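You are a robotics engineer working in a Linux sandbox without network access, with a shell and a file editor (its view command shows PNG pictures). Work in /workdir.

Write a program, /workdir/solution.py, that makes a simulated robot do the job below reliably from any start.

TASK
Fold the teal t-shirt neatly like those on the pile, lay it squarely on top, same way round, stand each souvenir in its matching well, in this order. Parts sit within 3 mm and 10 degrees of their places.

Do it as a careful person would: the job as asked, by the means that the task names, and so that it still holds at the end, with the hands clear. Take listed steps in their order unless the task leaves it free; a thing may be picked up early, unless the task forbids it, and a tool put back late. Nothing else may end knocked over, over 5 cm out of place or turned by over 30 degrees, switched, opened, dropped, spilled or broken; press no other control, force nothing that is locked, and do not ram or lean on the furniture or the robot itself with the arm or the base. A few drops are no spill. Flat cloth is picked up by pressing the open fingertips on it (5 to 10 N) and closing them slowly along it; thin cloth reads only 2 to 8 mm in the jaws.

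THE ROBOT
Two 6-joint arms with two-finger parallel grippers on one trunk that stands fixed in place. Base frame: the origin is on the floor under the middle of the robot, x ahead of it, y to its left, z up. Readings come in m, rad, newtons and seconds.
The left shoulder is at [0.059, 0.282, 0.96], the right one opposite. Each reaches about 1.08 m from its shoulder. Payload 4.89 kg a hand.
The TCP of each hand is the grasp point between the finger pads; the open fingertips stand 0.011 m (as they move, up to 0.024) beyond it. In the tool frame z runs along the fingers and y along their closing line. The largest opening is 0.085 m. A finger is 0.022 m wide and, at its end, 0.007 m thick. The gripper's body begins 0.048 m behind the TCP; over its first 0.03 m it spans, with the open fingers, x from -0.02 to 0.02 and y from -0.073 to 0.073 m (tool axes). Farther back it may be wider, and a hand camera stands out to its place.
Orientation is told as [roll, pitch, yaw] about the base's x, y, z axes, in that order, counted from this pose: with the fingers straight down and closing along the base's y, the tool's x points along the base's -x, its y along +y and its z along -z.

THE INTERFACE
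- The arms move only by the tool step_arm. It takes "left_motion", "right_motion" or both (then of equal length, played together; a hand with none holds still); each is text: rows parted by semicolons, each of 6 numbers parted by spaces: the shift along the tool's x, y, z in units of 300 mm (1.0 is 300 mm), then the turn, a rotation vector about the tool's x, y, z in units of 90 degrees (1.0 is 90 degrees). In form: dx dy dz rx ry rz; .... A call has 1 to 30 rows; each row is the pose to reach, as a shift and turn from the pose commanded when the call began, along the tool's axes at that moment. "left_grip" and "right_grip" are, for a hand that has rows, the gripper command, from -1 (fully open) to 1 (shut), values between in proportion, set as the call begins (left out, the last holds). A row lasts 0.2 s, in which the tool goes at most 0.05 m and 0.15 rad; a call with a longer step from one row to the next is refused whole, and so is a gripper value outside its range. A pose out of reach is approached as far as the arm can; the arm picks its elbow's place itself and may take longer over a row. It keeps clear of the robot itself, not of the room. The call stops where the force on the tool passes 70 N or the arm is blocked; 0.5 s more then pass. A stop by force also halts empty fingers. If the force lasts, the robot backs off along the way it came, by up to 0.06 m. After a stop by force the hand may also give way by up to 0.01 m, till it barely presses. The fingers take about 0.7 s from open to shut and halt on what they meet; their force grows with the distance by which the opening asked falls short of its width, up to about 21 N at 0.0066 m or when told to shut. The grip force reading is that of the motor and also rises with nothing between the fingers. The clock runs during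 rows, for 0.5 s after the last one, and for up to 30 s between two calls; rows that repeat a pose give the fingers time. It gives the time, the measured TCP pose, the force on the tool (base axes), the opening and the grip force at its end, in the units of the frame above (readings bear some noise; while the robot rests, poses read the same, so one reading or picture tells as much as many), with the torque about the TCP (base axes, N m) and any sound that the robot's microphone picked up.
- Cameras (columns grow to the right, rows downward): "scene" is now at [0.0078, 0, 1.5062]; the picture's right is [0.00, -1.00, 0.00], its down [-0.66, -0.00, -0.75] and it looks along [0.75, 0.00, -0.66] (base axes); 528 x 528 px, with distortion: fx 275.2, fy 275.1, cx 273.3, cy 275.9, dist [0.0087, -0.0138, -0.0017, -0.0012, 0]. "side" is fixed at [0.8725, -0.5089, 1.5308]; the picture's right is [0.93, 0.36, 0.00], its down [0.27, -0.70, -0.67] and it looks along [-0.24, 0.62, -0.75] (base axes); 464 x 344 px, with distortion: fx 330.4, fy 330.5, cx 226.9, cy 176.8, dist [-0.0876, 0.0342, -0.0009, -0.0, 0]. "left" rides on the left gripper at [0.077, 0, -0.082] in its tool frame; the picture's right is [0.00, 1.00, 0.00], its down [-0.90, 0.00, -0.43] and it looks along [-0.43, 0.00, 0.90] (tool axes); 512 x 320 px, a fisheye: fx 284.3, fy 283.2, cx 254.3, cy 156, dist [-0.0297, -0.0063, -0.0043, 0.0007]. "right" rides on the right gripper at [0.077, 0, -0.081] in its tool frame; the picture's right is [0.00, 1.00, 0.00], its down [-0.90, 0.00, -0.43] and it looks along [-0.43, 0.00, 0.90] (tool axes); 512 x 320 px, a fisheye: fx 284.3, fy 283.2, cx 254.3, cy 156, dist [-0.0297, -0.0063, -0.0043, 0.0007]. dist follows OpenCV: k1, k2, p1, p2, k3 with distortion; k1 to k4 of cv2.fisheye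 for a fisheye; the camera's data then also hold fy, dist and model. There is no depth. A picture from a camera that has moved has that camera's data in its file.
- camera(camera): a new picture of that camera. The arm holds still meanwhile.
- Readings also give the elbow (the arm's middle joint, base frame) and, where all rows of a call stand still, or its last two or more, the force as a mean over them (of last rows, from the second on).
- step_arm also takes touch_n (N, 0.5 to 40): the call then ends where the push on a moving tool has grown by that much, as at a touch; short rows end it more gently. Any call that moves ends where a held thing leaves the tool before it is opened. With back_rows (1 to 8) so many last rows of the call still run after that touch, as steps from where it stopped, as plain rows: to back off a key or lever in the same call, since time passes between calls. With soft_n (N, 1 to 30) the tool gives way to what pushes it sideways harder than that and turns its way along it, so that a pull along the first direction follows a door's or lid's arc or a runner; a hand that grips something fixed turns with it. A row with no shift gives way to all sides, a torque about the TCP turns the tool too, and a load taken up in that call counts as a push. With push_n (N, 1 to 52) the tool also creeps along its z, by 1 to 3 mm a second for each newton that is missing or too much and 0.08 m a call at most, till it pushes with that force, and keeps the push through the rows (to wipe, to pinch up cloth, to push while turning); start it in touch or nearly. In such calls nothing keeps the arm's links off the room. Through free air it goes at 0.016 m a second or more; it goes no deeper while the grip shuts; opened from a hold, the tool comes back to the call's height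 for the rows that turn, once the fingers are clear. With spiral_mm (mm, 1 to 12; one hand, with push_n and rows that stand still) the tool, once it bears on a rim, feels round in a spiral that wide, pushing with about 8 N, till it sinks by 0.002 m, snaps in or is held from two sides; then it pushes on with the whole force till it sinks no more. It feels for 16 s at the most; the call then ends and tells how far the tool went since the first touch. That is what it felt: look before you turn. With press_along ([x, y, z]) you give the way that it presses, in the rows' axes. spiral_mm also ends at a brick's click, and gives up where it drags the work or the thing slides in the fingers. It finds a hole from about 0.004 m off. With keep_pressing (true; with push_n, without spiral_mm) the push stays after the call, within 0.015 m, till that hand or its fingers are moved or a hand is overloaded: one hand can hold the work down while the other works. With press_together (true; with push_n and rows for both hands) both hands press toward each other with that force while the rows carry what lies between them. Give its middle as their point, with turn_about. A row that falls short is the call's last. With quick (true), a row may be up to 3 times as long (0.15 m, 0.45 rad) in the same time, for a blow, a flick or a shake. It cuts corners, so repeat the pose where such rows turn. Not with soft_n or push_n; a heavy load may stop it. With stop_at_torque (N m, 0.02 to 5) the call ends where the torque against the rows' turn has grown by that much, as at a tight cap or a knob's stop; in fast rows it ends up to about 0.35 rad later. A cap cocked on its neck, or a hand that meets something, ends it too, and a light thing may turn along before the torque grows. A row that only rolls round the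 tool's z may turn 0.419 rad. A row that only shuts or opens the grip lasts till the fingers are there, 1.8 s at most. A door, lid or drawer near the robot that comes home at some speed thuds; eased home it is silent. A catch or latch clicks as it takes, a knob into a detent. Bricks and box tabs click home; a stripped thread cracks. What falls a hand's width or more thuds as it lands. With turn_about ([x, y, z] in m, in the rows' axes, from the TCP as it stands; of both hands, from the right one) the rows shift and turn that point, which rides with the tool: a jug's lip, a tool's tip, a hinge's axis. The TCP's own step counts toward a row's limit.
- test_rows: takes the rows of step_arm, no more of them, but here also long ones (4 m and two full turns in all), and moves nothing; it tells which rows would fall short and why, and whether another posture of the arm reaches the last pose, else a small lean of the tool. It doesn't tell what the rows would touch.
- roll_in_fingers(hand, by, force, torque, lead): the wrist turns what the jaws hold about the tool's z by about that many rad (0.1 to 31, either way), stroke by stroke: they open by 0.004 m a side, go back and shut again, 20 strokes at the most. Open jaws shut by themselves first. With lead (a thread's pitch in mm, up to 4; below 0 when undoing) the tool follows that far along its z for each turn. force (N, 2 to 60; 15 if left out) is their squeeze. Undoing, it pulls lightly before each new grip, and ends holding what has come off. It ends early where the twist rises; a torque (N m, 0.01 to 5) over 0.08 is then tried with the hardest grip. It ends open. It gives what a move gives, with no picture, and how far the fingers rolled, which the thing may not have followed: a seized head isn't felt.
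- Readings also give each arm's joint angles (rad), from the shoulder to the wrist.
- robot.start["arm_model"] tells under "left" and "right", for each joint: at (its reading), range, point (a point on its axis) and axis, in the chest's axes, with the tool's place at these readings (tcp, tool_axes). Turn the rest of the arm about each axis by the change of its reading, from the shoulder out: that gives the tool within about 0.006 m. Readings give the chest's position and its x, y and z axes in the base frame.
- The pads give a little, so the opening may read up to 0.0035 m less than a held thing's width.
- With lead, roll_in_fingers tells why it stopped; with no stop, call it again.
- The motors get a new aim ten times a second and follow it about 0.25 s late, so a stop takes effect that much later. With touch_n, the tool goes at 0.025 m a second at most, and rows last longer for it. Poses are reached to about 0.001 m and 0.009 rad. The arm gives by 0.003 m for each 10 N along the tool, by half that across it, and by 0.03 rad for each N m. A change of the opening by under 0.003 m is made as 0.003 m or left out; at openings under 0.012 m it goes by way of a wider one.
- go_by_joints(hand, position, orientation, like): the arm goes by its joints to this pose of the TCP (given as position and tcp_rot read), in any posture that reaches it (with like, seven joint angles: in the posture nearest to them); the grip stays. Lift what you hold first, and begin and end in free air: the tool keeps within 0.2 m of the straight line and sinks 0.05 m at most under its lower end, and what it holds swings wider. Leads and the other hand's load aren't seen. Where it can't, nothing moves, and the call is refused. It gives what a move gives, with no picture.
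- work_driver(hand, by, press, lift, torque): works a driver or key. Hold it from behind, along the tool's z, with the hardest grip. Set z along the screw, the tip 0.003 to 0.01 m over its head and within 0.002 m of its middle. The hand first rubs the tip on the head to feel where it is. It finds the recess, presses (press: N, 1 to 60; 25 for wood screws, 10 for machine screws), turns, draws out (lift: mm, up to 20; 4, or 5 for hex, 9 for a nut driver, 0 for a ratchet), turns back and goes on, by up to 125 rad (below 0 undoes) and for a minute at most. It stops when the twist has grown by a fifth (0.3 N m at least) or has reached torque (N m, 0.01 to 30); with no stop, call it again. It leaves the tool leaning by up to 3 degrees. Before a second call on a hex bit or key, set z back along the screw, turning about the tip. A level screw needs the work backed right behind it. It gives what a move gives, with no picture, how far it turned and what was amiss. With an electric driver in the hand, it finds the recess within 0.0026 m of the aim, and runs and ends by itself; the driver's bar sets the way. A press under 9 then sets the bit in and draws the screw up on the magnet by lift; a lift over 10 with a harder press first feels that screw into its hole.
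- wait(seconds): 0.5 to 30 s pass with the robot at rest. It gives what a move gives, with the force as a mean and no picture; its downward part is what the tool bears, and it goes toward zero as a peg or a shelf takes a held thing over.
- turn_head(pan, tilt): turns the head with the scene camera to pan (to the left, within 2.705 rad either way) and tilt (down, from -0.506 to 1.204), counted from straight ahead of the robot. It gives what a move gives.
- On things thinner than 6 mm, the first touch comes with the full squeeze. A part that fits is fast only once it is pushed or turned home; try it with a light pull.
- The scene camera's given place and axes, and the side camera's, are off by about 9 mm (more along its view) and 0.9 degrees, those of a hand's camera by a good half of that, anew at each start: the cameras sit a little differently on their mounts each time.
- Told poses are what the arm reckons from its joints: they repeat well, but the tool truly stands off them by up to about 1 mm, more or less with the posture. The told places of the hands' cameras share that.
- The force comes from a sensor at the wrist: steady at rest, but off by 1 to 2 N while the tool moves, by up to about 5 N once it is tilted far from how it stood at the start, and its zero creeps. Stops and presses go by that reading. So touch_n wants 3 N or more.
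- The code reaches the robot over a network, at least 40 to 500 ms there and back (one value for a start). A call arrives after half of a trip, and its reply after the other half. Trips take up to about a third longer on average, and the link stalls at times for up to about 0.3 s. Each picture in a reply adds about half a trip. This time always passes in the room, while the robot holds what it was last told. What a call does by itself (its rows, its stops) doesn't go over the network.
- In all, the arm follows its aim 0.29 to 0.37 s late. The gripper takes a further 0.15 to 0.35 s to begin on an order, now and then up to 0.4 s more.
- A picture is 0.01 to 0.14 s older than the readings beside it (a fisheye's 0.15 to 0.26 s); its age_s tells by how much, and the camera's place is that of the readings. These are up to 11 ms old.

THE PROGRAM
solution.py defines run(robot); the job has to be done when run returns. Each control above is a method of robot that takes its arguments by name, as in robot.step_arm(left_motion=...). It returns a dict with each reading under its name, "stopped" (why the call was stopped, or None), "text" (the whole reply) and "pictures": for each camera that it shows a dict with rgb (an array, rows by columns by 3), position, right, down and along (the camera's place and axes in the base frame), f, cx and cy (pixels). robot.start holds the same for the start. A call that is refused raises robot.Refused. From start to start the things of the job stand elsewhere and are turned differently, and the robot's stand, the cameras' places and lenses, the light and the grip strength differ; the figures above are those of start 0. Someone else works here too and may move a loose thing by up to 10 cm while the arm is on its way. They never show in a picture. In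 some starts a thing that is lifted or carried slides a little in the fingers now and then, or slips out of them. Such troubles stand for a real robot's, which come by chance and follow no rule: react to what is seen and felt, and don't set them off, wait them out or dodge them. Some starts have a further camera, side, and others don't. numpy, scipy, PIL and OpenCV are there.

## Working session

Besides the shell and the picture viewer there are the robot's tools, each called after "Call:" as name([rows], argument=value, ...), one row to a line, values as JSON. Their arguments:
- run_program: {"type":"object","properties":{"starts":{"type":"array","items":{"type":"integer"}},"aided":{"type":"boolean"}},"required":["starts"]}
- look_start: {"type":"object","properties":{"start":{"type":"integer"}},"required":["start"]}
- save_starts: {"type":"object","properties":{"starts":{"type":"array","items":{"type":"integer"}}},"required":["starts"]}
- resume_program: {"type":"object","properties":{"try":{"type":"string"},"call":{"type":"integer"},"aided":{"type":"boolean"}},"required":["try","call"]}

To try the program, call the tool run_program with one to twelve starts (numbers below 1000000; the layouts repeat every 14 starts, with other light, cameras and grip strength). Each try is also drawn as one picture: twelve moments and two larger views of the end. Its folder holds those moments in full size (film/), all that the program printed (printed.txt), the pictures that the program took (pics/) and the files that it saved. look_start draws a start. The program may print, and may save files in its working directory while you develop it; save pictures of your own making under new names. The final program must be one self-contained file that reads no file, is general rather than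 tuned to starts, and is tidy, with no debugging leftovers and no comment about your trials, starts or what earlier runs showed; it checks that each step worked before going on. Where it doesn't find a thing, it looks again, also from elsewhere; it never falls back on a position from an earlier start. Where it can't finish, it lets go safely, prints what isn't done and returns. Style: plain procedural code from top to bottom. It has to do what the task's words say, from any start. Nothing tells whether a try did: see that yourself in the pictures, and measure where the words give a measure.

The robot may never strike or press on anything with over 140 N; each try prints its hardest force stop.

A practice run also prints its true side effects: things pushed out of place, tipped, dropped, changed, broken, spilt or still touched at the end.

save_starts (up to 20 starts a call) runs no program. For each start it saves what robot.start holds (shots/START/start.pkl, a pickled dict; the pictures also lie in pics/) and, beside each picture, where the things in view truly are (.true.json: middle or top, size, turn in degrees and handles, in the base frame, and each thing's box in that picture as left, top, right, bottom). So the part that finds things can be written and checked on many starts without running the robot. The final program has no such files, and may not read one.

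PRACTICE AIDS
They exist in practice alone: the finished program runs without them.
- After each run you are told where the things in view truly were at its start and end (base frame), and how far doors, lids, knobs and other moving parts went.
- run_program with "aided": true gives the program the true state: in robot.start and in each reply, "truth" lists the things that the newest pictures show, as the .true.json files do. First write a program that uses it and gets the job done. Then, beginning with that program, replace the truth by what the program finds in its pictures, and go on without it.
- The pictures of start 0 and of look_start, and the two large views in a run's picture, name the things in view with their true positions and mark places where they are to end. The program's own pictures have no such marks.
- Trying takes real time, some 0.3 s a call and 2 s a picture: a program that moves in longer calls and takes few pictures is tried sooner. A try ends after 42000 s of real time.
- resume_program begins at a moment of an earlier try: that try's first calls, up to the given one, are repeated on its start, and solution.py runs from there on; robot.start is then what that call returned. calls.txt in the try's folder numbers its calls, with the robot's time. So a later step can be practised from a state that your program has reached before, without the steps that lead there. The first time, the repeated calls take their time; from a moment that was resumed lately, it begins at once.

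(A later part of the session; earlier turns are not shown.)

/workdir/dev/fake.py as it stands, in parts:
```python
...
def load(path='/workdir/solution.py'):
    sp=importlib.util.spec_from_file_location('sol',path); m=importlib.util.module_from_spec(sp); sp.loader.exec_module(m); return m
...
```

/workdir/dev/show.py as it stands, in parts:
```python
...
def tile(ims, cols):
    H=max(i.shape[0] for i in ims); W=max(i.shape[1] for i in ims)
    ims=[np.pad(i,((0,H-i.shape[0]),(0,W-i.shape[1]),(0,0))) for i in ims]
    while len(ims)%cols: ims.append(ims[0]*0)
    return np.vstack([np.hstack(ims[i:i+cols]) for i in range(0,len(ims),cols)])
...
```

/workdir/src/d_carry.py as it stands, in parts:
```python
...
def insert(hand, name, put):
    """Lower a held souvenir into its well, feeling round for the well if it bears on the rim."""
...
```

Call:
run_program(starts=[0,1,2,3,4,5,6,7,8,9,10,11], aided=true)

```text
start 0: the program ran to its end; ended at 734 s after 375 calls; force stops 0; side effects: none; picture: runs/011_start0/film.png
truly, at the start (base frame, m): teal t-shirt middle [0.744, -0.255, 0.766], its own corners (two of the hem, then the upper outer ends) [[0.692, -0.284, 0.746], [0.713, -0.235, 0.742], [0.758, -0.288, 0.741], [0.727, -0.11, 0.747]], the middle of its top edge [0.78, -0.213, 0.742], 20% lying open; souvenir stand middle [0.896, 0.136, 0.747], turned -163.0 degrees; white souvenir pawn middle [0.691, 0.142, 0.762], turned -91.0 degrees; yellow souvenir cube middle [0.836, 0.264, 0.752], turned 6.0 degrees; red souvenir house middle [0.809, 0.013, 0.758], turned -1.0 degrees; purple souvenir tower middle [0.677, 0.294, 0.767], turned 101.0 degrees; orange souvenir vase middle [0.708, -0.007, 0.763], turned 61.0 degrees
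truly, at the end (base frame, m): teal t-shirt middle [0.744, -0.255, 0.766], its own corners (two of the hem, then the upper outer ends) [[0.692, -0.284, 0.746], [0.713, -0.235, 0.742], [0.758, -0.288, 0.741], [0.727, -0.11, 0.747]], the middle of its top edge [0.78, -0.213, 0.742], 20% lying open; souvenir stand middle [0.895, 0.136, 0.747], turned -163.0 degrees; white souvenir pawn middle [0.614, 0.456, 0.762], turned -91.0 degrees; yellow souvenir cube middle [0.885, 0.086, 0.76], turned 17.0 degrees; red souvenir house middle [0.617, 0.338, 0.758], turned 1.0 degrees; purple souvenir tower middle [0.675, 0.292, 0.767], turned 102.0 degrees; orange souvenir vase middle [0.859, 0.172, 0.771], turned 52.0 degrees; folded teal t-shirt middle [0.893, -0.502, 0.771], turned -120.0 degrees
the house is not in its well
the pawn is not in its well
the tower is not in its well
seated ['cube', 'vase'] 734.1

start 1: the program ran to its end; ended at 377 s after 211 calls; force stops 0; side effects: none; picture: runs/011_start1/film.png
truly, at the start (base frame, m): teal t-shirt middle [0.861, -0.228, 0.766], its own corners (two of the hem, then the upper outer ends) [[0.818, -0.27, 0.746], [0.825, -0.217, 0.742], [0.882, -0.255, 0.741], [0.804, -0.094, 0.747]], the middle of its top edge [0.883, -0.177, 0.742], 20% lying open; souvenir stand middle [0.885, 0.235, 0.747], turned -54.0 degrees; white souvenir pawn middle [0.821, 0.095, 0.762], turned 174.0 degrees; yellow souvenir cube middle [0.729, 0.234, 0.752], turned 75.0 degrees; red souvenir house middle [1.028, -0.001, 0.758], turned 112.0 degrees; purple souvenir tower middle [0.764, -0.145, 0.767], turned 67.0 degrees; orange souvenir vase middle [0.749, -0.033, 0.763], turned 11.0 degrees
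truly, at the end (base frame, m): teal t-shirt middle [0.861, -0.228, 0.766], its own corners (two of the hem, then the upper outer ends) [[0.818, -0.27, 0.746], [0.825, -0.217, 0.742], [0.882, -0.255, 0.741], [0.804, -0.094, 0.747]], the middle of its top edge [0.883, -0.177, 0.742], 20% lying open; souvenir stand middle [0.877, 0.239, 0.747], turned -55.0 degrees; white souvenir pawn middle [0.901, 0.283, 0.77], turned -173.0 degrees; yellow souvenir cube middle [0.929, 0.244, 0.76], turned 35.0 degrees; red souvenir house middle [0.878, 0.238, 0.766], turned 125.0 degrees; purple souvenir tower middle [0.828, 0.23, 0.775], turned 35.0 degrees; orange souvenir vase middle [0.854, 0.193, 0.771], turned -7.0 degrees; folded teal t-shirt middle [0.832, -0.612, 0.771], turned -103.0 degrees
seated ['house', 'cube', 'vase', 'pawn', 'tower'] 376.4

start 2: the program ran to its end; ended at 626 s after 338 calls; force stops 0; side effects: none; picture: runs/011_start2/film.png
truly, at the start (base frame, m): teal t-shirt middle [0.873, -0.325, 0.766], its own corners (two of the hem, then the upper outer ends) [[0.825, -0.36, 0.746], [0.84, -0.308, 0.742], [0.891, -0.355, 0.741], [0.838, -0.183, 0.747]], the middle of its top edge [0.904, -0.278, 0.742], 20% lying open; souvenir stand middle [0.934, 0.164, 0.747], turned -143.0 degrees; white souvenir pawn middle [0.77, -0.024, 0.762], turned -117.0 degrees; yellow souvenir cube middle [0.857, -0.127, 0.752], turned 142.0 degrees; red souvenir house middle [0.676, 0.246, 0.758], turned -102.0 degrees; purple souvenir tower middle [0.791, 0.022, 0.767], turned -4.0 degrees; orange souvenir vase middle [0.773, 0.111, 0.763], turned -160.0 degrees
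truly, at the end (base frame, m): teal t-shirt middle [0.873, -0.325, 0.766], its own corners (two of the hem, then the upper outer ends) [[0.825, -0.36, 0.746], [0.84, -0.308, 0.742], [0.891, -0.355, 0.741], [0.838, -0.183, 0.747]], the middle of its top edge [0.904, -0.278, 0.742], 20% lying open; souvenir stand middle [0.936, 0.16, 0.747], turned -143.0 degrees; white souvenir pawn middle [0.619, 0.458, 0.762], turned -115.0 degrees; yellow souvenir cube middle [0.608, 0.393, 0.752], turned 149.0 degrees; red souvenir house middle [0.936, 0.16, 0.766], turned -142.0 degrees; purple souvenir tower middle [0.925, 0.209, 0.775], turned 37.0 degrees; orange souvenir vase middle [0.89, 0.182, 0.771], turned -160.0 degrees; folded teal t-shirt middle [0.849, -0.615, 0.771], turned -65.0 degrees
the cube is not in its well
the pawn is not in its well
seated ['house', 'vase', 'tower'] 625.7

start 3: the program ran to its end; ended at 395 s after 243 calls; force stops 0; side effects: none; picture: runs/011_start3/film.png
truly, at the start (base frame, m): teal t-shirt middle [0.753, -0.377, 0.766], its own corners (two of the hem, then the upper outer ends) [[0.693, -0.38, 0.746], [0.734, -0.345, 0.742], [0.75, -0.412, 0.741], [0.801, -0.239, 0.747]], the middle of its top edge [0.804, -0.355, 0.742], 20% lying open; souvenir stand middle [0.933, 0.16, 0.747], turned -130.0 degrees; white souvenir pawn middle [0.686, 0.164, 0.762], turned -30.0 degrees; yellow souvenir cube middle [0.819, -0.02, 0.752], turned 137.0 degrees; red souvenir house middle [0.707, 0.067, 0.758], turned -5.0 degrees; purple souvenir tower middle [0.745, 0.243, 0.767], turned 96.0 degrees; orange souvenir vase middle [0.723, -0.155, 0.763], turned -95.0 degrees
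truly, at the end (base frame, m): teal t-shirt middle [0.753, -0.377, 0.766], its own corners (two of the hem, then the upper outer ends) [[0.693, -0.38, 0.746], [0.734, -0.345, 0.742], [0.75, -0.412, 0.741], [0.801, -0.239, 0.747]], the middle of its top edge [0.804, -0.355, 0.742], 20% lying open; souvenir stand middle [0.929, 0.164, 0.747], turned -129.0 degrees; white souvenir pawn middle [0.777, 0.183, 0.752], turned -58.0 degrees; yellow souvenir cube middle [0.593, 0.395, 0.752], turned 139.0 degrees; red souvenir house middle [0.929, 0.164, 0.766], turned 51.0 degrees; purple souvenir tower middle [0.908, 0.21, 0.775], turned 51.0 degrees; orange souvenir vase middle [0.879, 0.174, 0.771], turned -87.0 degrees; folded teal t-shirt middle [0.781, -0.614, 0.771], turned -82.0 degrees; folded teal t-shirt middle [0.795, -0.614, 0.75], turned -84.0 degrees
the cube is not in its well
the pawn is not in its well
seated ['house', 'vase', 'tower'] 395.2

start 4: the program ran to its end; ended at 200 s after 149 calls; force stops 0; side effects: none; picture: runs/011_start4/film.png
truly, at the start (base frame, m): teal t-shirt middle [0.742, -0.218, 0.766], its own corners (two of the hem, then the upper outer ends) [[0.685, -0.236, 0.746], [0.716, -0.192, 0.742], [0.748, -0.253, 0.741], [0.755, -0.073, 0.747]], the middle of its top edge [0.786, -0.184, 0.742], 20% lying open; souvenir stand middle [0.774, 0.062, 0.747], turned 11.0 degrees; white souvenir pawn middle [0.856, 0.294, 0.762], turned 96.0 degrees; yellow souvenir cube middle [0.687, 0.196, 0.752], turned -104.0 degrees; red souvenir house middle [0.925, 0.181, 0.758], turned -4.0 degrees; purple souvenir tower middle [0.923, -0.034, 0.767], turned -161.0 degrees; orange souvenir vase middle [0.614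, 0.033, 0.763], turned 38.0 degrees
truly, at the end (base frame, m): teal t-shirt middle [0.742, -0.218, 0.766], its own corners (two of the hem, then the upper outer ends) [[0.685, -0.236, 0.746], [0.716, -0.192, 0.742], [0.748, -0.253, 0.741], [0.755, -0.073, 0.747]], the middle of its top edge [0.786, -0.184, 0.742], 20% lying open; souvenir stand middle [0.776, 0.061, 0.747], turned 11.0 degrees; white souvenir pawn middle [0.744, 0.101, 0.77], turned 82.0 degrees; yellow souvenir cube middle [0.79, 0.111, 0.76], turned -79.0 degrees; red souvenir house middle [0.776, 0.061, 0.766], turned 11.0 degrees; purple souvenir tower middle [0.763, 0.013, 0.775], turned -169.0 degrees; orange souvenir vase middle [0.807, 0.021, 0.771], turned 40.0 degrees; folded teal t-shirt middle [0.859, -0.572, 0.771], turned -82.0 degrees
seated ['house', 'cube', 'vase', 'pawn', 'tower'] 199.6

start 5: the program ran to its end; ended at 516 s after 327 calls; force stops 0; side effects: none; picture: runs/011_start5/film.png
truly, at the start (base frame, m): teal t-shirt middle [0.836, -0.254, 0.766], its own corners (two of the hem, then the upper outer ends) [[0.779, -0.273, 0.746], [0.809, -0.228, 0.742], [0.843, -0.288, 0.741], [0.846, -0.109, 0.747]], the middle of its top edge [0.879, -0.219, 0.742], 21% lying open; souvenir stand middle [0.927, 0.188, 0.747], turned -145.0 degrees; white souvenir pawn middle [0.689, 0.013, 0.762], turned -130.0 degrees; yellow souvenir cube middle [0.709, 0.223, 0.752], turned 115.0 degrees; red souvenir house middle [0.786, 0.151, 0.758], turned -64.0 degrees; purple souvenir tower middle [0.72, 0.13, 0.767], turned -17.0 degrees; orange souvenir vase middle [0.65, 0.092, 0.763], turned 89.0 degrees
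truly, at the end (base frame, m): teal t-shirt middle [0.836, -0.254, 0.766], its own corners (two of the hem, then the upper outer ends) [[0.779, -0.273, 0.746], [0.809, -0.228, 0.742], [0.843, -0.288, 0.741], [0.846, -0.109, 0.747]], the middle of its top edge [0.879, -0.219, 0.742], 21% lying open; souvenir stand middle [0.928, 0.189, 0.747], turned -145.0 degrees; white souvenir pawn middle [0.612, 0.418, 0.762], turned -123.0 degrees; yellow souvenir cube middle [0.902, 0.151, 0.766], turned 36.0 degrees; red souvenir house middle [0.928, 0.189, 0.766], turned -145.0 degrees; purple souvenir tower middle [0.92, 0.238, 0.775], turned -56.0 degrees; orange souvenir vase middle [0.883, 0.212, 0.771], turned 88.0 degrees
the cube is not in its well
the pawn is not in its well
seated ['house', 'vase', 'tower'] 515.4

start 6: the program ran to its end; ended at 324 s after 215 calls; force stops 0; side effects: none; picture: runs/011_start6/film.png
truly, at the start (base frame, m): teal t-shirt middle [0.754, -0.257, 0.766], its own corners (two of the hem, then the upper outer ends) [[0.713, -0.301, 0.746], [0.719, -0.247, 0.742], [0.777, -0.284, 0.741], [0.695, -0.124, 0.747]], the middle of its top edge [0.776, -0.206, 0.742], 20% lying open; souvenir stand middle [0.897, 0.117, 0.747], turned 65.0 degrees; white souvenir pawn middle [0.736, 0.244, 0.762], turned -51.0 degrees; yellow souvenir cube middle [0.808, 0.228, 0.752], turned 91.0 degrees; red souvenir house middle [0.641, 0.013, 0.758], turned -78.0 degrees; purple souvenir tower middle [0.657, 0.287, 0.767], turned -132.0 degrees; orange souvenir vase middle [0.642, 0.14, 0.763], turned 129.0 degrees
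truly, at the end (base frame, m): teal t-shirt middle [0.754, -0.257, 0.766], its own corners (two of the hem, then the upper outer ends) [[0.713, -0.301, 0.746], [0.719, -0.247, 0.742], [0.777, -0.284, 0.741], [0.695, -0.124, 0.747]], the middle of its top edge [0.776, -0.206, 0.742], 20% lying open; souvenir stand middle [0.896, 0.118, 0.747], turned 66.0 degrees; white souvenir pawn middle [0.846, 0.116, 0.77], turned -65.0 degrees; yellow souvenir cube middle [0.865, 0.158, 0.76], turned 66.0 degrees; red souvenir house middle [0.768, 0.213, 0.758], turned -85.0 degrees; purple souvenir tower middle [0.928, 0.08, 0.775], turned -114.0 degrees; orange souvenir vase middle [0.947, 0.121, 0.771], turned 155.0 degrees; folded teal t-shirt middle [0.84, -0.519, 0.771], turned -115.0 degrees; folded teal t-shirt middle [0.846, -0.525, 0.75], turned -118.0 degrees
the house is not in its well
seated ['cube', 'vase', 'pawn', 'tower'] 324.3

start 7: the program ran to its end; ended at 605 s after 398 calls; force stops 0; side effects: none; picture: runs/011_start7/film.png
truly, at the start (base frame, m): teal t-shirt middle [0.835, -0.301, 0.766], its own corners (two of the hem, then the upper outer ends) [[0.785, -0.334, 0.746], [0.802, -0.283, 0.742], [0.851, -0.332, 0.741], [0.805, -0.158, 0.747]], the middle of its top edge [0.867, -0.255, 0.742], 20% lying open; souvenir stand middle [0.894, 0.064, 0.747], turned 99.0 degrees; white souvenir pawn middle [0.864, -0.193, 0.762], turned -167.0 degrees; yellow souvenir cube middle [0.727, 0.041, 0.752], turned 64.0 degrees; red souvenir house middle [0.684, 0.149, 0.758], turned -83.0 degrees; purple souvenir tower middle [0.738, 0.204, 0.767], turned 44.0 degrees; orange souvenir vase middle [0.753, -0.107, 0.763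], turned -84.0 degrees
truly, at the end (base frame, m): teal t-shirt middle [0.835, -0.301, 0.766], its own corners (two of the hem, then the upper outer ends) [[0.785, -0.334, 0.746], [0.802, -0.283, 0.742], [0.851, -0.332, 0.741], [0.805, -0.158, 0.747]], the middle of its top edge [0.867, -0.255, 0.742], 20% lying open; souvenir stand middle [0.897, 0.066, 0.747], turned 99.0 degrees; white souvenir pawn middle [0.857, 0.038, 0.77], turned -163.0 degrees; yellow souvenir cube middle [0.62, 0.397, 0.752], turned 77.0 degrees; red souvenir house middle [0.62, 0.334, 0.758], turned -77.0 degrees; purple souvenir tower middle [0.741, 0.339, 0.767], turned 49.0 degrees; orange souvenir vase middle [0.938, 0.097, 0.771], turned 33.0 degrees
the house is not in its well
the cube is not in its well
the tower is not in its well
seated ['vase', 'pawn'] 604.5

start 8: the program ran to its end; ended at 184 s after 137 calls; force stops 0; side effects: none; picture: runs/011_start8/film.png
truly, at the start (base frame, m): teal t-shirt middle [0.85, -0.216, 0.766], its own corners (two of the hem, then the upper outer ends) [[0.805, -0.255, 0.746], [0.815, -0.202, 0.742], [0.87, -0.245, 0.741], [0.803, -0.078, 0.747]], the middle of its top edge [0.876, -0.167, 0.742], 20% lying open; souvenir stand middle [0.823, 0.086, 0.747], turned -4.0 degrees; white souvenir pawn middle [0.82, 0.266, 0.762], turned 59.0 degrees; yellow souvenir cube middle [0.883, 0.304, 0.752], turned 54.0 degrees; red souvenir house middle [0.711, 0.308, 0.758], turned -83.0 degrees; purple souvenir tower middle [0.64, 0.168, 0.767], turned 102.0 degrees; orange souvenir vase middle [0.636, 0.23, 0.763], turned 82.0 degrees; folded teal t-shirt middle [0.745, -0.529, 0.771], turned -77.0 degrees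; folded teal t-shirt middle [0.758, -0.528, 0.75], turned -80.0 degrees
truly, at the end (base frame, m): teal t-shirt middle [0.85, -0.216, 0.766], its own corners (two of the hem, then the upper outer ends) [[0.805, -0.255, 0.746], [0.815, -0.202, 0.742], [0.87, -0.245, 0.741], [0.803, -0.078, 0.747]], the middle of its top edge [0.876, -0.167, 0.742], 20% lying open; souvenir stand middle [0.823, 0.087, 0.747], turned -5.0 degrees; white souvenir pawn middle [0.804, 0.133, 0.77], turned 61.0 degrees; yellow souvenir cube middle [0.85, 0.131, 0.76], turned 86.0 degrees; red souvenir house middle [0.822, 0.088, 0.766], turned -4.0 degrees; purple souvenir tower middle [0.798, 0.044, 0.775], turned 86.0 degrees; orange souvenir vase middle [0.843, 0.039, 0.771], turned 75.0 degrees; folded teal t-shirt middle [0.745, -0.529, 0.771], turned -77.0 degrees; folded teal t-shirt middle [0.758, -0.528, 0.75], turned -80.0 degrees
seated ['house', 'cube', 'vase', 'pawn', 'tower'] 183.7

start 9: the program ran to its end; ended at 342 s after 211 calls; force stops 0; side effects: none; picture: runs/011_start9/film.png
truly, at the start (base frame, m): teal t-shirt middle [0.826, -0.127, 0.766], its own corners (two of the hem, then the upper outer ends) [[0.766, -0.125, 0.746], [0.81, -0.094, 0.742], [0.821, -0.162, 0.741], [0.886, 0.006, 0.747]], the middle of its top edge [0.879, -0.109, 0.742], 20% lying open; souvenir stand middle [0.845, 0.183, 0.747], turned -108.0 degrees; white souvenir pawn middle [0.733, 0.337, 0.762], turned -16.0 degrees; yellow souvenir cube middle [0.638, 0.005, 0.752], turned -35.0 degrees; red souvenir house middle [0.721, 0.276, 0.758], turned -120.0 degrees; purple souvenir tower middle [0.63, 0.242, 0.767], turned 35.0 degrees; orange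 souvenir vase middle [0.826, 0.339, 0.763], turned -170.0 degrees; folded teal t-shirt middle [0.854, -0.488, 0.771], turned -58.0 degrees
truly, at the end (base frame, m): teal t-shirt middle [0.826, -0.127, 0.766], its own corners (two of the hem, then the upper outer ends) [[0.766, -0.125, 0.746], [0.81, -0.094, 0.742], [0.821, -0.162, 0.741], [0.886, 0.006, 0.747]], the middle of its top edge [0.879, -0.109, 0.742], 20% lying open; souvenir stand middle [0.845, 0.184, 0.747], turned -108.0 degrees; white souvenir pawn middle [0.894, 0.191, 0.77], turned -11.0 degrees; yellow souvenir cube middle [0.88, 0.148, 0.76], turned -18.0 degrees; red souvenir house middle [0.613, 0.453, 0.758], turned -117.0 degrees; purple souvenir tower middle [0.809, 0.219, 0.775], turned 72.0 degrees; orange souvenir vase middle [0.794, 0.175, 0.771], turned -161.0 degrees; folded teal t-shirt middle [0.854, -0.488, 0.771], turned -58.0 degrees; folded teal t-shirt middle [0.866, -0.489, 0.75], turned -60.0 degrees
the house is not in its well
seated ['cube', 'vase', 'pawn', 'tower'] 341.9

start 10: the program ran to its end; ended at 359 s after 246 calls; force stops 0; side effects: none; picture: runs/011_start10/film.png
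truly, at the start (base frame, m): teal t-shirt middle [0.825, -0.372, 0.766], its own corners (two of the hem, then the upper outer ends) [[0.767, -0.389, 0.746], [0.799, -0.345, 0.742], [0.83, -0.407, 0.741], [0.841, -0.227, 0.747]], the middle of its top edge [0.869, -0.339, 0.742], 20% lying open; souvenir stand middle [0.869, 0.124, 0.747], turned 100.0 degrees; white souvenir pawn middle [0.857, -0.002, 0.762], turned -74.0 degrees; yellow souvenir cube middle [0.611, -0.056, 0.752], turned 96.0 degrees; red souvenir house middle [0.747, 0.219, 0.758], turned 76.0 degrees; purple souvenir tower middle [0.666, 0.046, 0.767], turned 58.0 degrees; orange souvenir vase middle [0.637, 0.136, 0.763], turned 144.0 degrees
truly, at the end (base frame, m): teal t-shirt middle [0.825, -0.372, 0.766], its own corners (two of the hem, then the upper outer ends) [[0.767, -0.389, 0.746], [0.799, -0.345, 0.742], [0.83, -0.407, 0.741], [0.841, -0.227, 0.747]], the middle of its top edge [0.869, -0.339, 0.742], 20% lying open; souvenir stand middle [0.865, 0.123, 0.747], turned 101.0 degrees; white souvenir pawn middle [0.824, 0.093, 0.77], turned -88.0 degrees; yellow souvenir cube middle [0.817, 0.137, 0.76], turned 101.0 degrees; red souvenir house middle [0.608, 0.333, 0.758], turned 73.0 degrees; purple souvenir tower middle [0.913, 0.109, 0.775], turned 100.0 degrees; orange souvenir vase middle [0.904, 0.153, 0.771], turned 158.0 degrees
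the house is not in its well
seated ['cube', 'vase', 'pawn', 'tower'] 358.6

start 11: the program ran to its end; ended at 381 s after 245 calls; force stops 0; side effects: none; picture: runs/011_start11/film.png
truly, at the start (base frame, m): teal t-shirt middle [0.748, -0.418, 0.766], its own corners (two of the hem, then the upper outer ends) [[0.689, -0.425, 0.746], [0.727, -0.387, 0.742], [0.749, -0.453, 0.741], [0.787, -0.277, 0.747]], the middle of its top edge [0.798, -0.392, 0.742], 21% lying open; souvenir stand middle [0.858, -0.077, 0.747], turned 115.0 degrees; white souvenir pawn middle [0.664, 0.009, 0.762], turned -45.0 degrees; yellow souvenir cube middle [1.024, 0.005, 0.752], turned -155.0 degrees; red souvenir house middle [0.732, -0.113, 0.758], turned -95.0 degrees; purple souvenir tower middle [0.612, -0.113, 0.767], turned -46.0 degrees; orange souvenir vase middle [0.806, 0.099, 0.763], turned 23.0 degrees; folded teal t-shirt middle [0.812, -0.707, 0.771], turned -77.0 degrees
truly, at the end (base frame, m): teal t-shirt middle [0.748, -0.418, 0.766], its own corners (two of the hem, then the upper outer ends) [[0.689, -0.425, 0.746], [0.727, -0.387, 0.742], [0.749, -0.453, 0.741], [0.787, -0.277, 0.747]], the middle of its top edge [0.798, -0.392, 0.742], 21% lying open; souvenir stand middle [0.85, -0.07, 0.747], turned 116.0 degrees; white souvenir pawn middle [0.82, -0.109, 0.77], turned -22.0 degrees; yellow souvenir cube middle [0.799, -0.069, 0.76], turned -154.0 degrees; red souvenir house middle [0.85, -0.07, 0.766], turned -64.0 degrees; purple souvenir tower middle [0.945, -0.052, 0.753], turned -62.0 degrees; orange souvenir vase middle [0.879, -0.029, 0.771], turned 48.0 degrees
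the tower is not in its well
seated ['house', 'cube', 'vase', 'pawn'] 381.1
```

```bash
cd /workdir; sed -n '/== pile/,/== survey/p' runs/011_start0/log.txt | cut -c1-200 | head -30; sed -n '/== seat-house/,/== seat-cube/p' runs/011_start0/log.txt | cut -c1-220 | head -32
```

```text
[2.0|16] == pile
[2.0|16] PILE FAILED Traceback (most recent call last):
  File "solution.py", line 1134, in job
    home = look_at_pile().copy()
           ~~~~~~~~~~~~^^
  File "solution.py", line 1005, in look_at_pile
    places = [state['pile']] * ('pile' in state) + [(0.82, -0.6), (0.82, -0.35), (0.82, -0.8), (0.8, -0.1)]
              ~~~~~^^^^^^^^
KeyError: 'pile'

[2.0|16] == survey
[139.6|387] == seat-house
[139.6|387] plan house left 1.3044 tilt 0.0 [0.8936, 0.1351, 6.5776] True
[143.7|395]   see house [0.6155, 0.3349, 0.03] err [0.5, -2.1] -0.3 tilt 0 misfit 0.40 
[148.6|406] took house 0.036 [-0.1, 0.3, 0.1]
[152.2|424] stand share 0.6375
[162.8|455]    !! False stopped in row 4 (left hand): the force on the tool changed by as much as was asked; the c []
[166.8|465]   see house [0.6152, 0.335, 0.0104] err [0.2, -2.0] -0.4 tilt 0 misfit 0.36 
[166.8|465] plan house left 1.3025 tilt 0.0 [0.8936, 0.1351, 6.5776] True
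[169.5|472]   see house [0.6153, 0.335, 0.0389] err [0.3, -2.0] 1.2 tilt 0 misfit 0.37 
[174.2|481] took house 0.0364 [0.1, -0.4, 0.1]
[177.8|497] stand share 0.6625
[188.4|528]    !! False stopped in row 4 (left hand): the force on the tool changed by as much as was asked; the c []
[192.4|540]   see house [0.6157, 0.3351, 0.0392] err [0.7, -1.9] 0.2 tilt 0 misfit 0.40 
[192.4|540] plan house left 1.304 tilt 0.0 [0.8936, 0.1351, 6.5776] True
[195.8|547]   see house [0.6157, 0.3351, 0.0238] err [0.7, -1.9] -0.6 tilt 0 misfit 0.39 
[200.7|559] took house 0.036 [0.0, 0.2, 0.0]
[204.3|573] stand share 0.65
[214.9|605]    !! False stopped in row 4 (left hand): the force on the tool changed by as much as was asked; the c []
[218.7|615]   see house [0.6159, 0.3354, 0.0118] err [-0.1, -1.6] -0.3 tilt 0 misfit 0.38 
[218.7|615] plan house left 1.3026 tilt 0.0 [0.8936, 0.1351, 6.5776] True
[221.4|622]   see house [0.6161, 0.3353, 0.0011] err [0.1, -1.7] -0.9 tilt 0 misfit 0.38 
[226.1|631] took house 0.0364 [0.4, 0.2, -0.1]
[229.7|647] stand share 0.65
[240.3|677]    !! False stopped in row 4 (left hand): the force on the tool changed by as much as was asked; the c []
[244.2|687]   see house [0.6161, 0.335, 0.0366] err [0.1, -2.0] 1.1 tilt 0 misfit 0.33 
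[244.2|687] plan house left 1.3039 tilt 0.0 [0.8936, 0.1351, 6.5776] True
[247.6|696]   see house [0.6163, 0.3351, 0.0243] err [0.3, -1.9] 0.4 tilt 0 misfit 0.31 
[252.3|706] took house 0.036 [-0.2, 0.4, -0.6]
[255.9|721] stand share 0.675
[266.5|752]    !! False stopped in row 4 (left hand): the force on the tool changed by as much as was asked; the c []
[270.7|763]   see house [0.6165, 0.3355, 0.0073] err [0.5, -1.5] -0.6 tilt 0 misfit 0.34 
[270.7|763] plan house left 1.2165 tilt 0.0 [0.8936, 0.1351, 6.5776] True
```

```bash
cd /workdir; grep -h "stand share" runs/011_start*/log.txt | awk '{printf "%.1f\n",$4}' | sort | uniq -c | tr '\n' ';'; echo; for s in 0 1 2 3 4 5 6 7 8 9 10 11; do echo "-- $s"; grep -A1 "insert\|spiral" runs/011_start$s/log.txt | grep -v "^--" | cut -d' ' -f2- | sed 's/ in tool/ T/' | paste - - | cut -c1-215 | head -9; done | head -90
```

```text
      1 0.1;     17 0.5;     36 0.6;     62 0.7;     13 0.8;     27 0.9;     54 1.0;
-- 0
insert cube above 0.0024 [0.4, 0.7, 0.5]	  true cube [-0.0016, -0.0004, 0.761] 17.0 -163.0 tilt 0 T [0.0012, -0.0, 0.0234]
insert vase above 0.0012 [0.5, 0.0, 0.7]	  true vase [-0.0013, -0.0005, 0.771] 52.0 -163.0 tilt 0 T [0.0021, -0.0002, 0.0121]
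-- 1
insert house above 0.0028 [0.2, -0.3, 0.4]	  true house [-0.001, 0.0, 0.766] 127.0 -54.0 tilt 0 T [0.0004, -0.0002, 0.0178]
insert cube above 0.0078 [0.0, -0.3, 0.9]	  true cube [0.0014, -0.0022, 0.767] 37.0 -54.0 tilt 0 T [-0.001, -0.0004, 0.0228]
spiral cube above 0.0018 [-0.0013, 0.0015, 0.0018] [-0.3, -0.2, 0.2]	  true cube [0.0015, -0.0021, 0.761] 37.0 -53.0 tilt 0 T [-0.0008, 0.0006, 0.0228]
insert vase above 0.0051 [0.2, -0.4, 1.3]	  true vase [0.0004, -0.0009, 0.776] 18.0 -53.0 tilt 8 T [0.001, -0.0, 0.011]
spiral vase above 0.0003 [-0.004, 0.001, 0.0003] [3.4, -6.6, 9.0]	  true vase [0.002, -0.0008, 0.772] 18.0 -55.0 tilt 7 T [0.0016, -0.0007, 0.0102]
insert vase above 0.0019 [-0.1, -0.5, 1.2]	  true vase [-0.0, -0.0008, 0.771] -7.0 -55.0 tilt 0 T [0.0014, 0.0, 0.0128]
insert pawn above 0.0023 [-0.2, -0.6, 0.5]	  true pawn [0.0, -0.0002, 0.77] -173.0 -55.0 tilt 0 T [0.0017, 0.0001, 0.0265]
insert tower above 0.0016 [-0.4, -0.2, 0.5]	  true tower [0.0008, -0.0016, 0.775] 36.0 -55.0 tilt 0 T [-0.0001, 0.0003, 0.0189]
-- 2
insert house above 0.0029 [-0.6, 0.1, 2.1]	  true house [0.0, 0.0, 0.766] -142.0 -143.0 tilt 0 T [0.0021, 0.0009, 0.0192]
insert vase above 0.0023 [0.0, 0.3, 0.9]	  true vase [-0.0009, -0.0014, 0.771] -160.0 -143.0 tilt 0 T [0.0009, 0.0006, 0.0132]
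insert tower above 0.0085 [-0.1, -0.1, 1.5]	  true tower [-0.0019, -0.0015, 0.781] 36.0 -143.0 tilt 0 T [0.001, 0.0, 0.0198]
spiral tower above 0.0025 [-0.0005, 0.0002, 0.0025] [0.2, 0.1, 1.2]	  true tower [-0.0019, -0.0005, 0.775] 37.0 -143.0 tilt 0 T [0.0008, -0.0002, 0.0198]
-- 3
insert house above 0.0085 [0.0, -0.2, -0.3]	  true house [-0.001, -0.001, 0.772] 51.0 -129.0 tilt 0 T [0.0003, 0.0006, 0.0191]
spiral house above 0.0027 [-0.0004, 0.0019, 0.0027] [-0.5, -0.1, 0.7]	  true house [0.0, 0.0, 0.766] 51.0 -129.0 tilt 0 T [-0.0001, 0.0003, 0.0193]
insert vase above 0.0024 [-0.5, -0.5, -0.7]	  true vase [-0.0009, -0.0008, 0.771] -87.0 -129.0 tilt 0 T [-0.001, 0.0001, 0.0133]
insert tower above 0.0024 [-0.7, 0.4, -0.2]	  true tower [-0.0002, 0.0002, 0.775] 51.0 -129.0 tilt 0 T [-0.0003, -0.0007, 0.0197]
-- 4
insert house above 0.0019 [-0.2, -0.1, 1.6]	  true house [0.0, -0.001, 0.766] 11.0 11.0 tilt 0 T [-0.0001, -0.0001, 0.0179]
insert cube above 0.0086 [0.0, 0.2, 1.0]	  true cube [-0.0015, 0.0005, 0.766] -79.0 11.0 tilt 0 T [0.0014, -0.0003, 0.0246]
spiral cube above 0.0028 [0.0025, 0.0021, 0.0028] [-0.3, 0.1, 1.0]	  true cube [0.0015, 0.0005, 0.761] -79.0 11.0 tilt 0 T [0.0011, 0.0001, 0.0238]
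insert vase above 0.0017 [0.1, 0.3, 1.1]	  true vase [0.0013, -0.0011, 0.771] 41.0 11.0 tilt 0 T [0.0002, 0.0002, 0.0126]
insert pawn above 0.008 [-0.3, 0.1, 0.9]	  true pawn [-0.0013, 0.0001, 0.776] 82.0 11.0 tilt 0 T [0.002, 0.0003, 0.0262]
spiral pawn above 0.002 [0.0002, 0.0001, 0.002] [-0.2, 0.3, 1.0]	  true pawn [-0.0003, 0.0001, 0.77] 82.0 11.0 tilt 0 T [0.002, -0.0005, 0.0262]
insert tower above 0.0076 [-0.2, 0.2, 1.3]	  true tower [-0.0015, 0.0005, 0.781] -169.0 11.0 tilt 0 T [0.0021, -0.0005, 0.0189]
spiral tower above 0.0018 [0.0025, -0.0007, 0.0018] [-0.7, 0.4, 1.2]	  true tower [0.0005, 0.0005, 0.775] -169.0 11.0 tilt 0 T [0.0019, 0.0002, 0.0191]
-- 5
insert house above 0.0079 [0.3, 0.0, 0.6]	  true house [0.0, -0.001, 0.772] -144.0 -145.0 tilt 0 T [-0.0002, -0.0008, 0.0169]
spiral house above 0.0017 [-0.0009, 0.002, 0.0017] [-0.1, 0.5, 1.5]	  true house [0.0, 0.0, 0.766] -144.0 -145.0 tilt 0 T [-0.0004, 0.0, 0.0167]
insert vase above 0.0018 [0.0, 0.9, 1.9]	  true vase [-0.0008, -0.001, 0.771] 88.0 -145.0 tilt 0 T [0.001, -0.0, 0.0127]
insert tower above 0.0015 [0.2, 0.5, 1.5]	  true tower [-0.0006, -0.0008, 0.775] -56.0 -145.0 tilt 0 T [0.0008, 0.0005, 0.0188]
-- 6
insert cube above 0.0012 [0.4, 0.0, 0.7]	  true cube [0.0013, 0.0006, 0.761] 66.0 65.0 tilt 0 T [0.0, 0.0008, 0.0222]
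insert vase above 0.0018 [0.2, -0.2, 1.1]	  true vase [0.0007, 0.0006, 0.771] 154.0 65.0 tilt 0 T [-0.0003, 0.0007, 0.0143]
insert pawn above 0.0029 [0.5, -0.3, 1.2]	  true pawn [0.0003, -0.0006, 0.77] -66.0 65.0 tilt 0 T [-0.0, 0.0009, 0.0271]
insert tower above 0.0072 [0.3, -0.8, 0.9]	  true tower [-0.0003, -0.0006, 0.781] -114.0 65.0 tilt 0 T [0.0013, 0.0001, 0.0199]
spiral tower above 0.0012 [0.0001, 0.0018, 0.0012] [0.4, -0.5, 1.6]	  true tower [0.0, 0.0009, 0.775] -114.0 66.0 tilt 0 T [0.0013, 0.0013, 0.0199]
-- 7
insert vase above 0.0029 [-0.6, 0.4, 2.7]	  true vase [0.0001, 0.0017, 0.771] -42.0 99.0 tilt 0 T [0.0007, 0.0001, 0.0153]
insert vase above 0.0026 [0.1, -0.4, 2.2]	  true vase [0.0001, 0.0017, 0.771] 33.0 99.0 tilt 1 T [0.0012, -0.0009, 0.0149]
insert pawn above 0.0022 [-1.2, 0.0, 2.2]	  true pawn [0.0009, 0.0013, 0.77] -163.0 99.0 tilt 0 T [0.0005, -0.0002, 0.0264]
-- 8
insert house above 0.008 [1.0, 0.7, 0.1]	  true house [-0.002, 0.0, 0.772] -4.0 -4.0 tilt 0 T [0.0014, 0.0009, 0.017]
spiral house above 0.0018 [0.0006, 0.0008, 0.0018] [0.6, 1.1, 1.0]	  true house [-0.001, 0.0, 0.766] -4.0 -4.0 tilt 0 T [0.0017, 0.0003, 0.0168]
insert cube above 0.0012 [0.4, 0.5, 1.1]	  true cube [0.0004, -0.0003, 0.761] 87.0 -4.0 tilt 0 T [0.0014, -0.001, 0.0222]
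insert vase above 0.0016 [0.2, 0.4, 1.3]	  true vase [0.0007, -0.0015, 0.771] 76.0 -4.0 tilt 0 T [-0.0002, -0.0007, 0.0125]
insert pawn above 0.0015 [0.2, 0.4, 0.5]	  true pawn [0.0003, -0.0015, 0.77] 62.0 -4.0 tilt 0 T [-0.0002, 0.0001, 0.0257]
insert tower above 0.007 [-0.3, 0.7, 1.3]	  true tower [-0.0004, -0.0017, 0.781] 86.0 -4.0 tilt 0 T [-0.0014, -0.001, 0.0183]
spiral tower above 0.001 [-0.001, 0.0031, 0.001] [0.1, 0.0, 0.9]	  true tower [0.0013, -0.0001, 0.775] 86.0 -5.0 tilt 0 T [-0.0021, 0.0001, 0.0183]
-- 9
insert cube above 0.0083 [0.0, 0.0, 1.9]	  true cube [0.0012, -0.0007, 0.766] -17.0 -108.0 tilt 0 T [-0.0001, 0.0009, 0.0243]
spiral cube above 0.0023 [-0.0013, 0.0013, 0.0023] [0.5, 0.4, 1.1]	  true cube [-0.0008, -0.0007, 0.761] -18.0 -108.0 tilt 0 T [0.0001, 0.0005, 0.0233]
insert vase above 0.0019 [0.4, -0.9, 1.8]	  true vase [-0.0012, -0.0015, 0.771] -162.0 -108.0 tilt 0 T [-0.0002, -0.0001, 0.0128]
insert pawn above 0.0023 [0.1, -0.2, 2.6]	  true pawn [-0.0008, -0.0005, 0.77] -11.0 -108.0 tilt 0 T [-0.0006, -0.0003, 0.0265]
insert tower above 0.0019 [0.0, -0.1, 1.6]	  true tower [-0.0002, -0.0003, 0.775] 72.0 -108.0 tilt 0 T [-0.0005, 0.0007, 0.0192]
-- 10
insert cube above 0.0019 [-0.2, -0.1, 1.4]	  true cube [0.0002, 0.0007, 0.761] 101.0 100.0 tilt 0 T [-0.0028, -0.0001, 0.0229]
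insert vase above 0.0024 [0.1, 0.1, 0.7]	  true vase [-0.0014, 0.0, 0.771] 158.0 100.0 tilt 0 T [-0.0024, -0.0008, 0.0133]
insert pawn above 0.0011 [0.1, 0.0, 1.2]	  true pawn [-0.0006, 0.001, 0.77] -88.0 100.0 tilt 0 T [-0.0012, -0.0005, 0.0253]
insert tower above 0.0085 [0.2, 0.0, 1.1]	  true tower [0.0008, 0.0003, 0.781] 100.0 100.0 tilt 0 T [0.0003, -0.0005, 0.0214]
spiral tower above 0.0023 [-0.0017, 0.0018, 0.0023] [0.2, -0.3, 0.8]	  true tower [-0.0005, -0.0005, 0.775] 100.0 101.0 tilt 0 T [-0.0001, -0.0013, 0.0212]
-- 11
insert house above 0.0074 [-0.7, -0.4, -0.2]	  true house [-0.001, 0.001, 0.772] -64.0 116.0 tilt 0 T [-0.0029, 0.0002, 0.0194]
spiral house above 0.0016 [0.0009, -0.0003, 0.0016] [0.7, -2.6, 9.2]	  true house [0.0, 0.0, 0.766] -64.0 116.0 tilt 0 T [-0.0019, 0.0002, 0.0195]
insert cube above 0.0077 [-0.3, -0.8, 0.7]	  true cube [-0.0027, 0.0005, 0.766] -154.0 116.0 tilt 0 T [-0.0015, 0.0003, 0.0237]
spiral cube above 0.0015 [0.0001, 0.0016, 0.0015] [-0.8, -0.6, 1.2]	  true cube [-0.0007, 0.0015, 0.76] -154.0 116.0 tilt 0 T [-0.0014, 0.0006, 0.0235]
insert vase above 0.0018 [0.8, -0.2, 2.3]	  true vase [-0.0016, 0.0011, 0.771] 47.0 116.0 tilt 0 T [-0.0009, 0.0003, 0.0144]
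insert pawn above 0.0024 [0.3, -0.3, 1.9]	  true pawn [-0.0004, 0.0009, 0.77] -22.0 116.0 tilt 0 T [0.0014, -0.0005, 0.0281]
insert tower above 0.0077 [0.0, -0.1, 2.5]	  true tower [0.0007, -0.0005, 0.781] -64.0 116.0 tilt 0 T [0.0008, -0.0002, 0.0234]
spiral tower above 0.0016 [-0.002, -0.0005, 0.0016] [0.9, 0.5, 2.9]	  true tower [-0.0003, 0.0005, 0.775] -64.0 116.0 tilt 0 T [0.0012, 0.0001, 0.0231]
insert tower above -0.0051 [-0.3, 0.1, 1.3]	  true tower [-0.0073, 0.0005, 0.781] -63.0 116.0 tilt 0 T [0.0022, 0.0012, 0.0074]
```

```bash
cd /workdir; python3 - <<'EOF'
import glob,re,os,pickle,cv2,sys
sys.path.insert(0,'dev'); from show import tile
ims=[]
for s,pat,k in ((0,'seat-house',1),(0,'seat-pawn',1),(0,'seat-tower',1),(2,'seat-cube',1),(7,'seat-cube',1),(7,'seat-tower',1)):
    f=[f for f in sorted(glob.glob('runs/011_start%d/s[0-9]*.pkl'%s)) if pat in f][k]
    im=pickle.load(open(f,'rb'))['rgb'].copy(); cv2.putText(im,f[9:-4],(3,12),0,0.45,(255,0,0),1); ims.append(im)
cv2.imwrite('v/a.png',tile(ims,3)[...,::-1])
EOF
```

```text
(no output)
```

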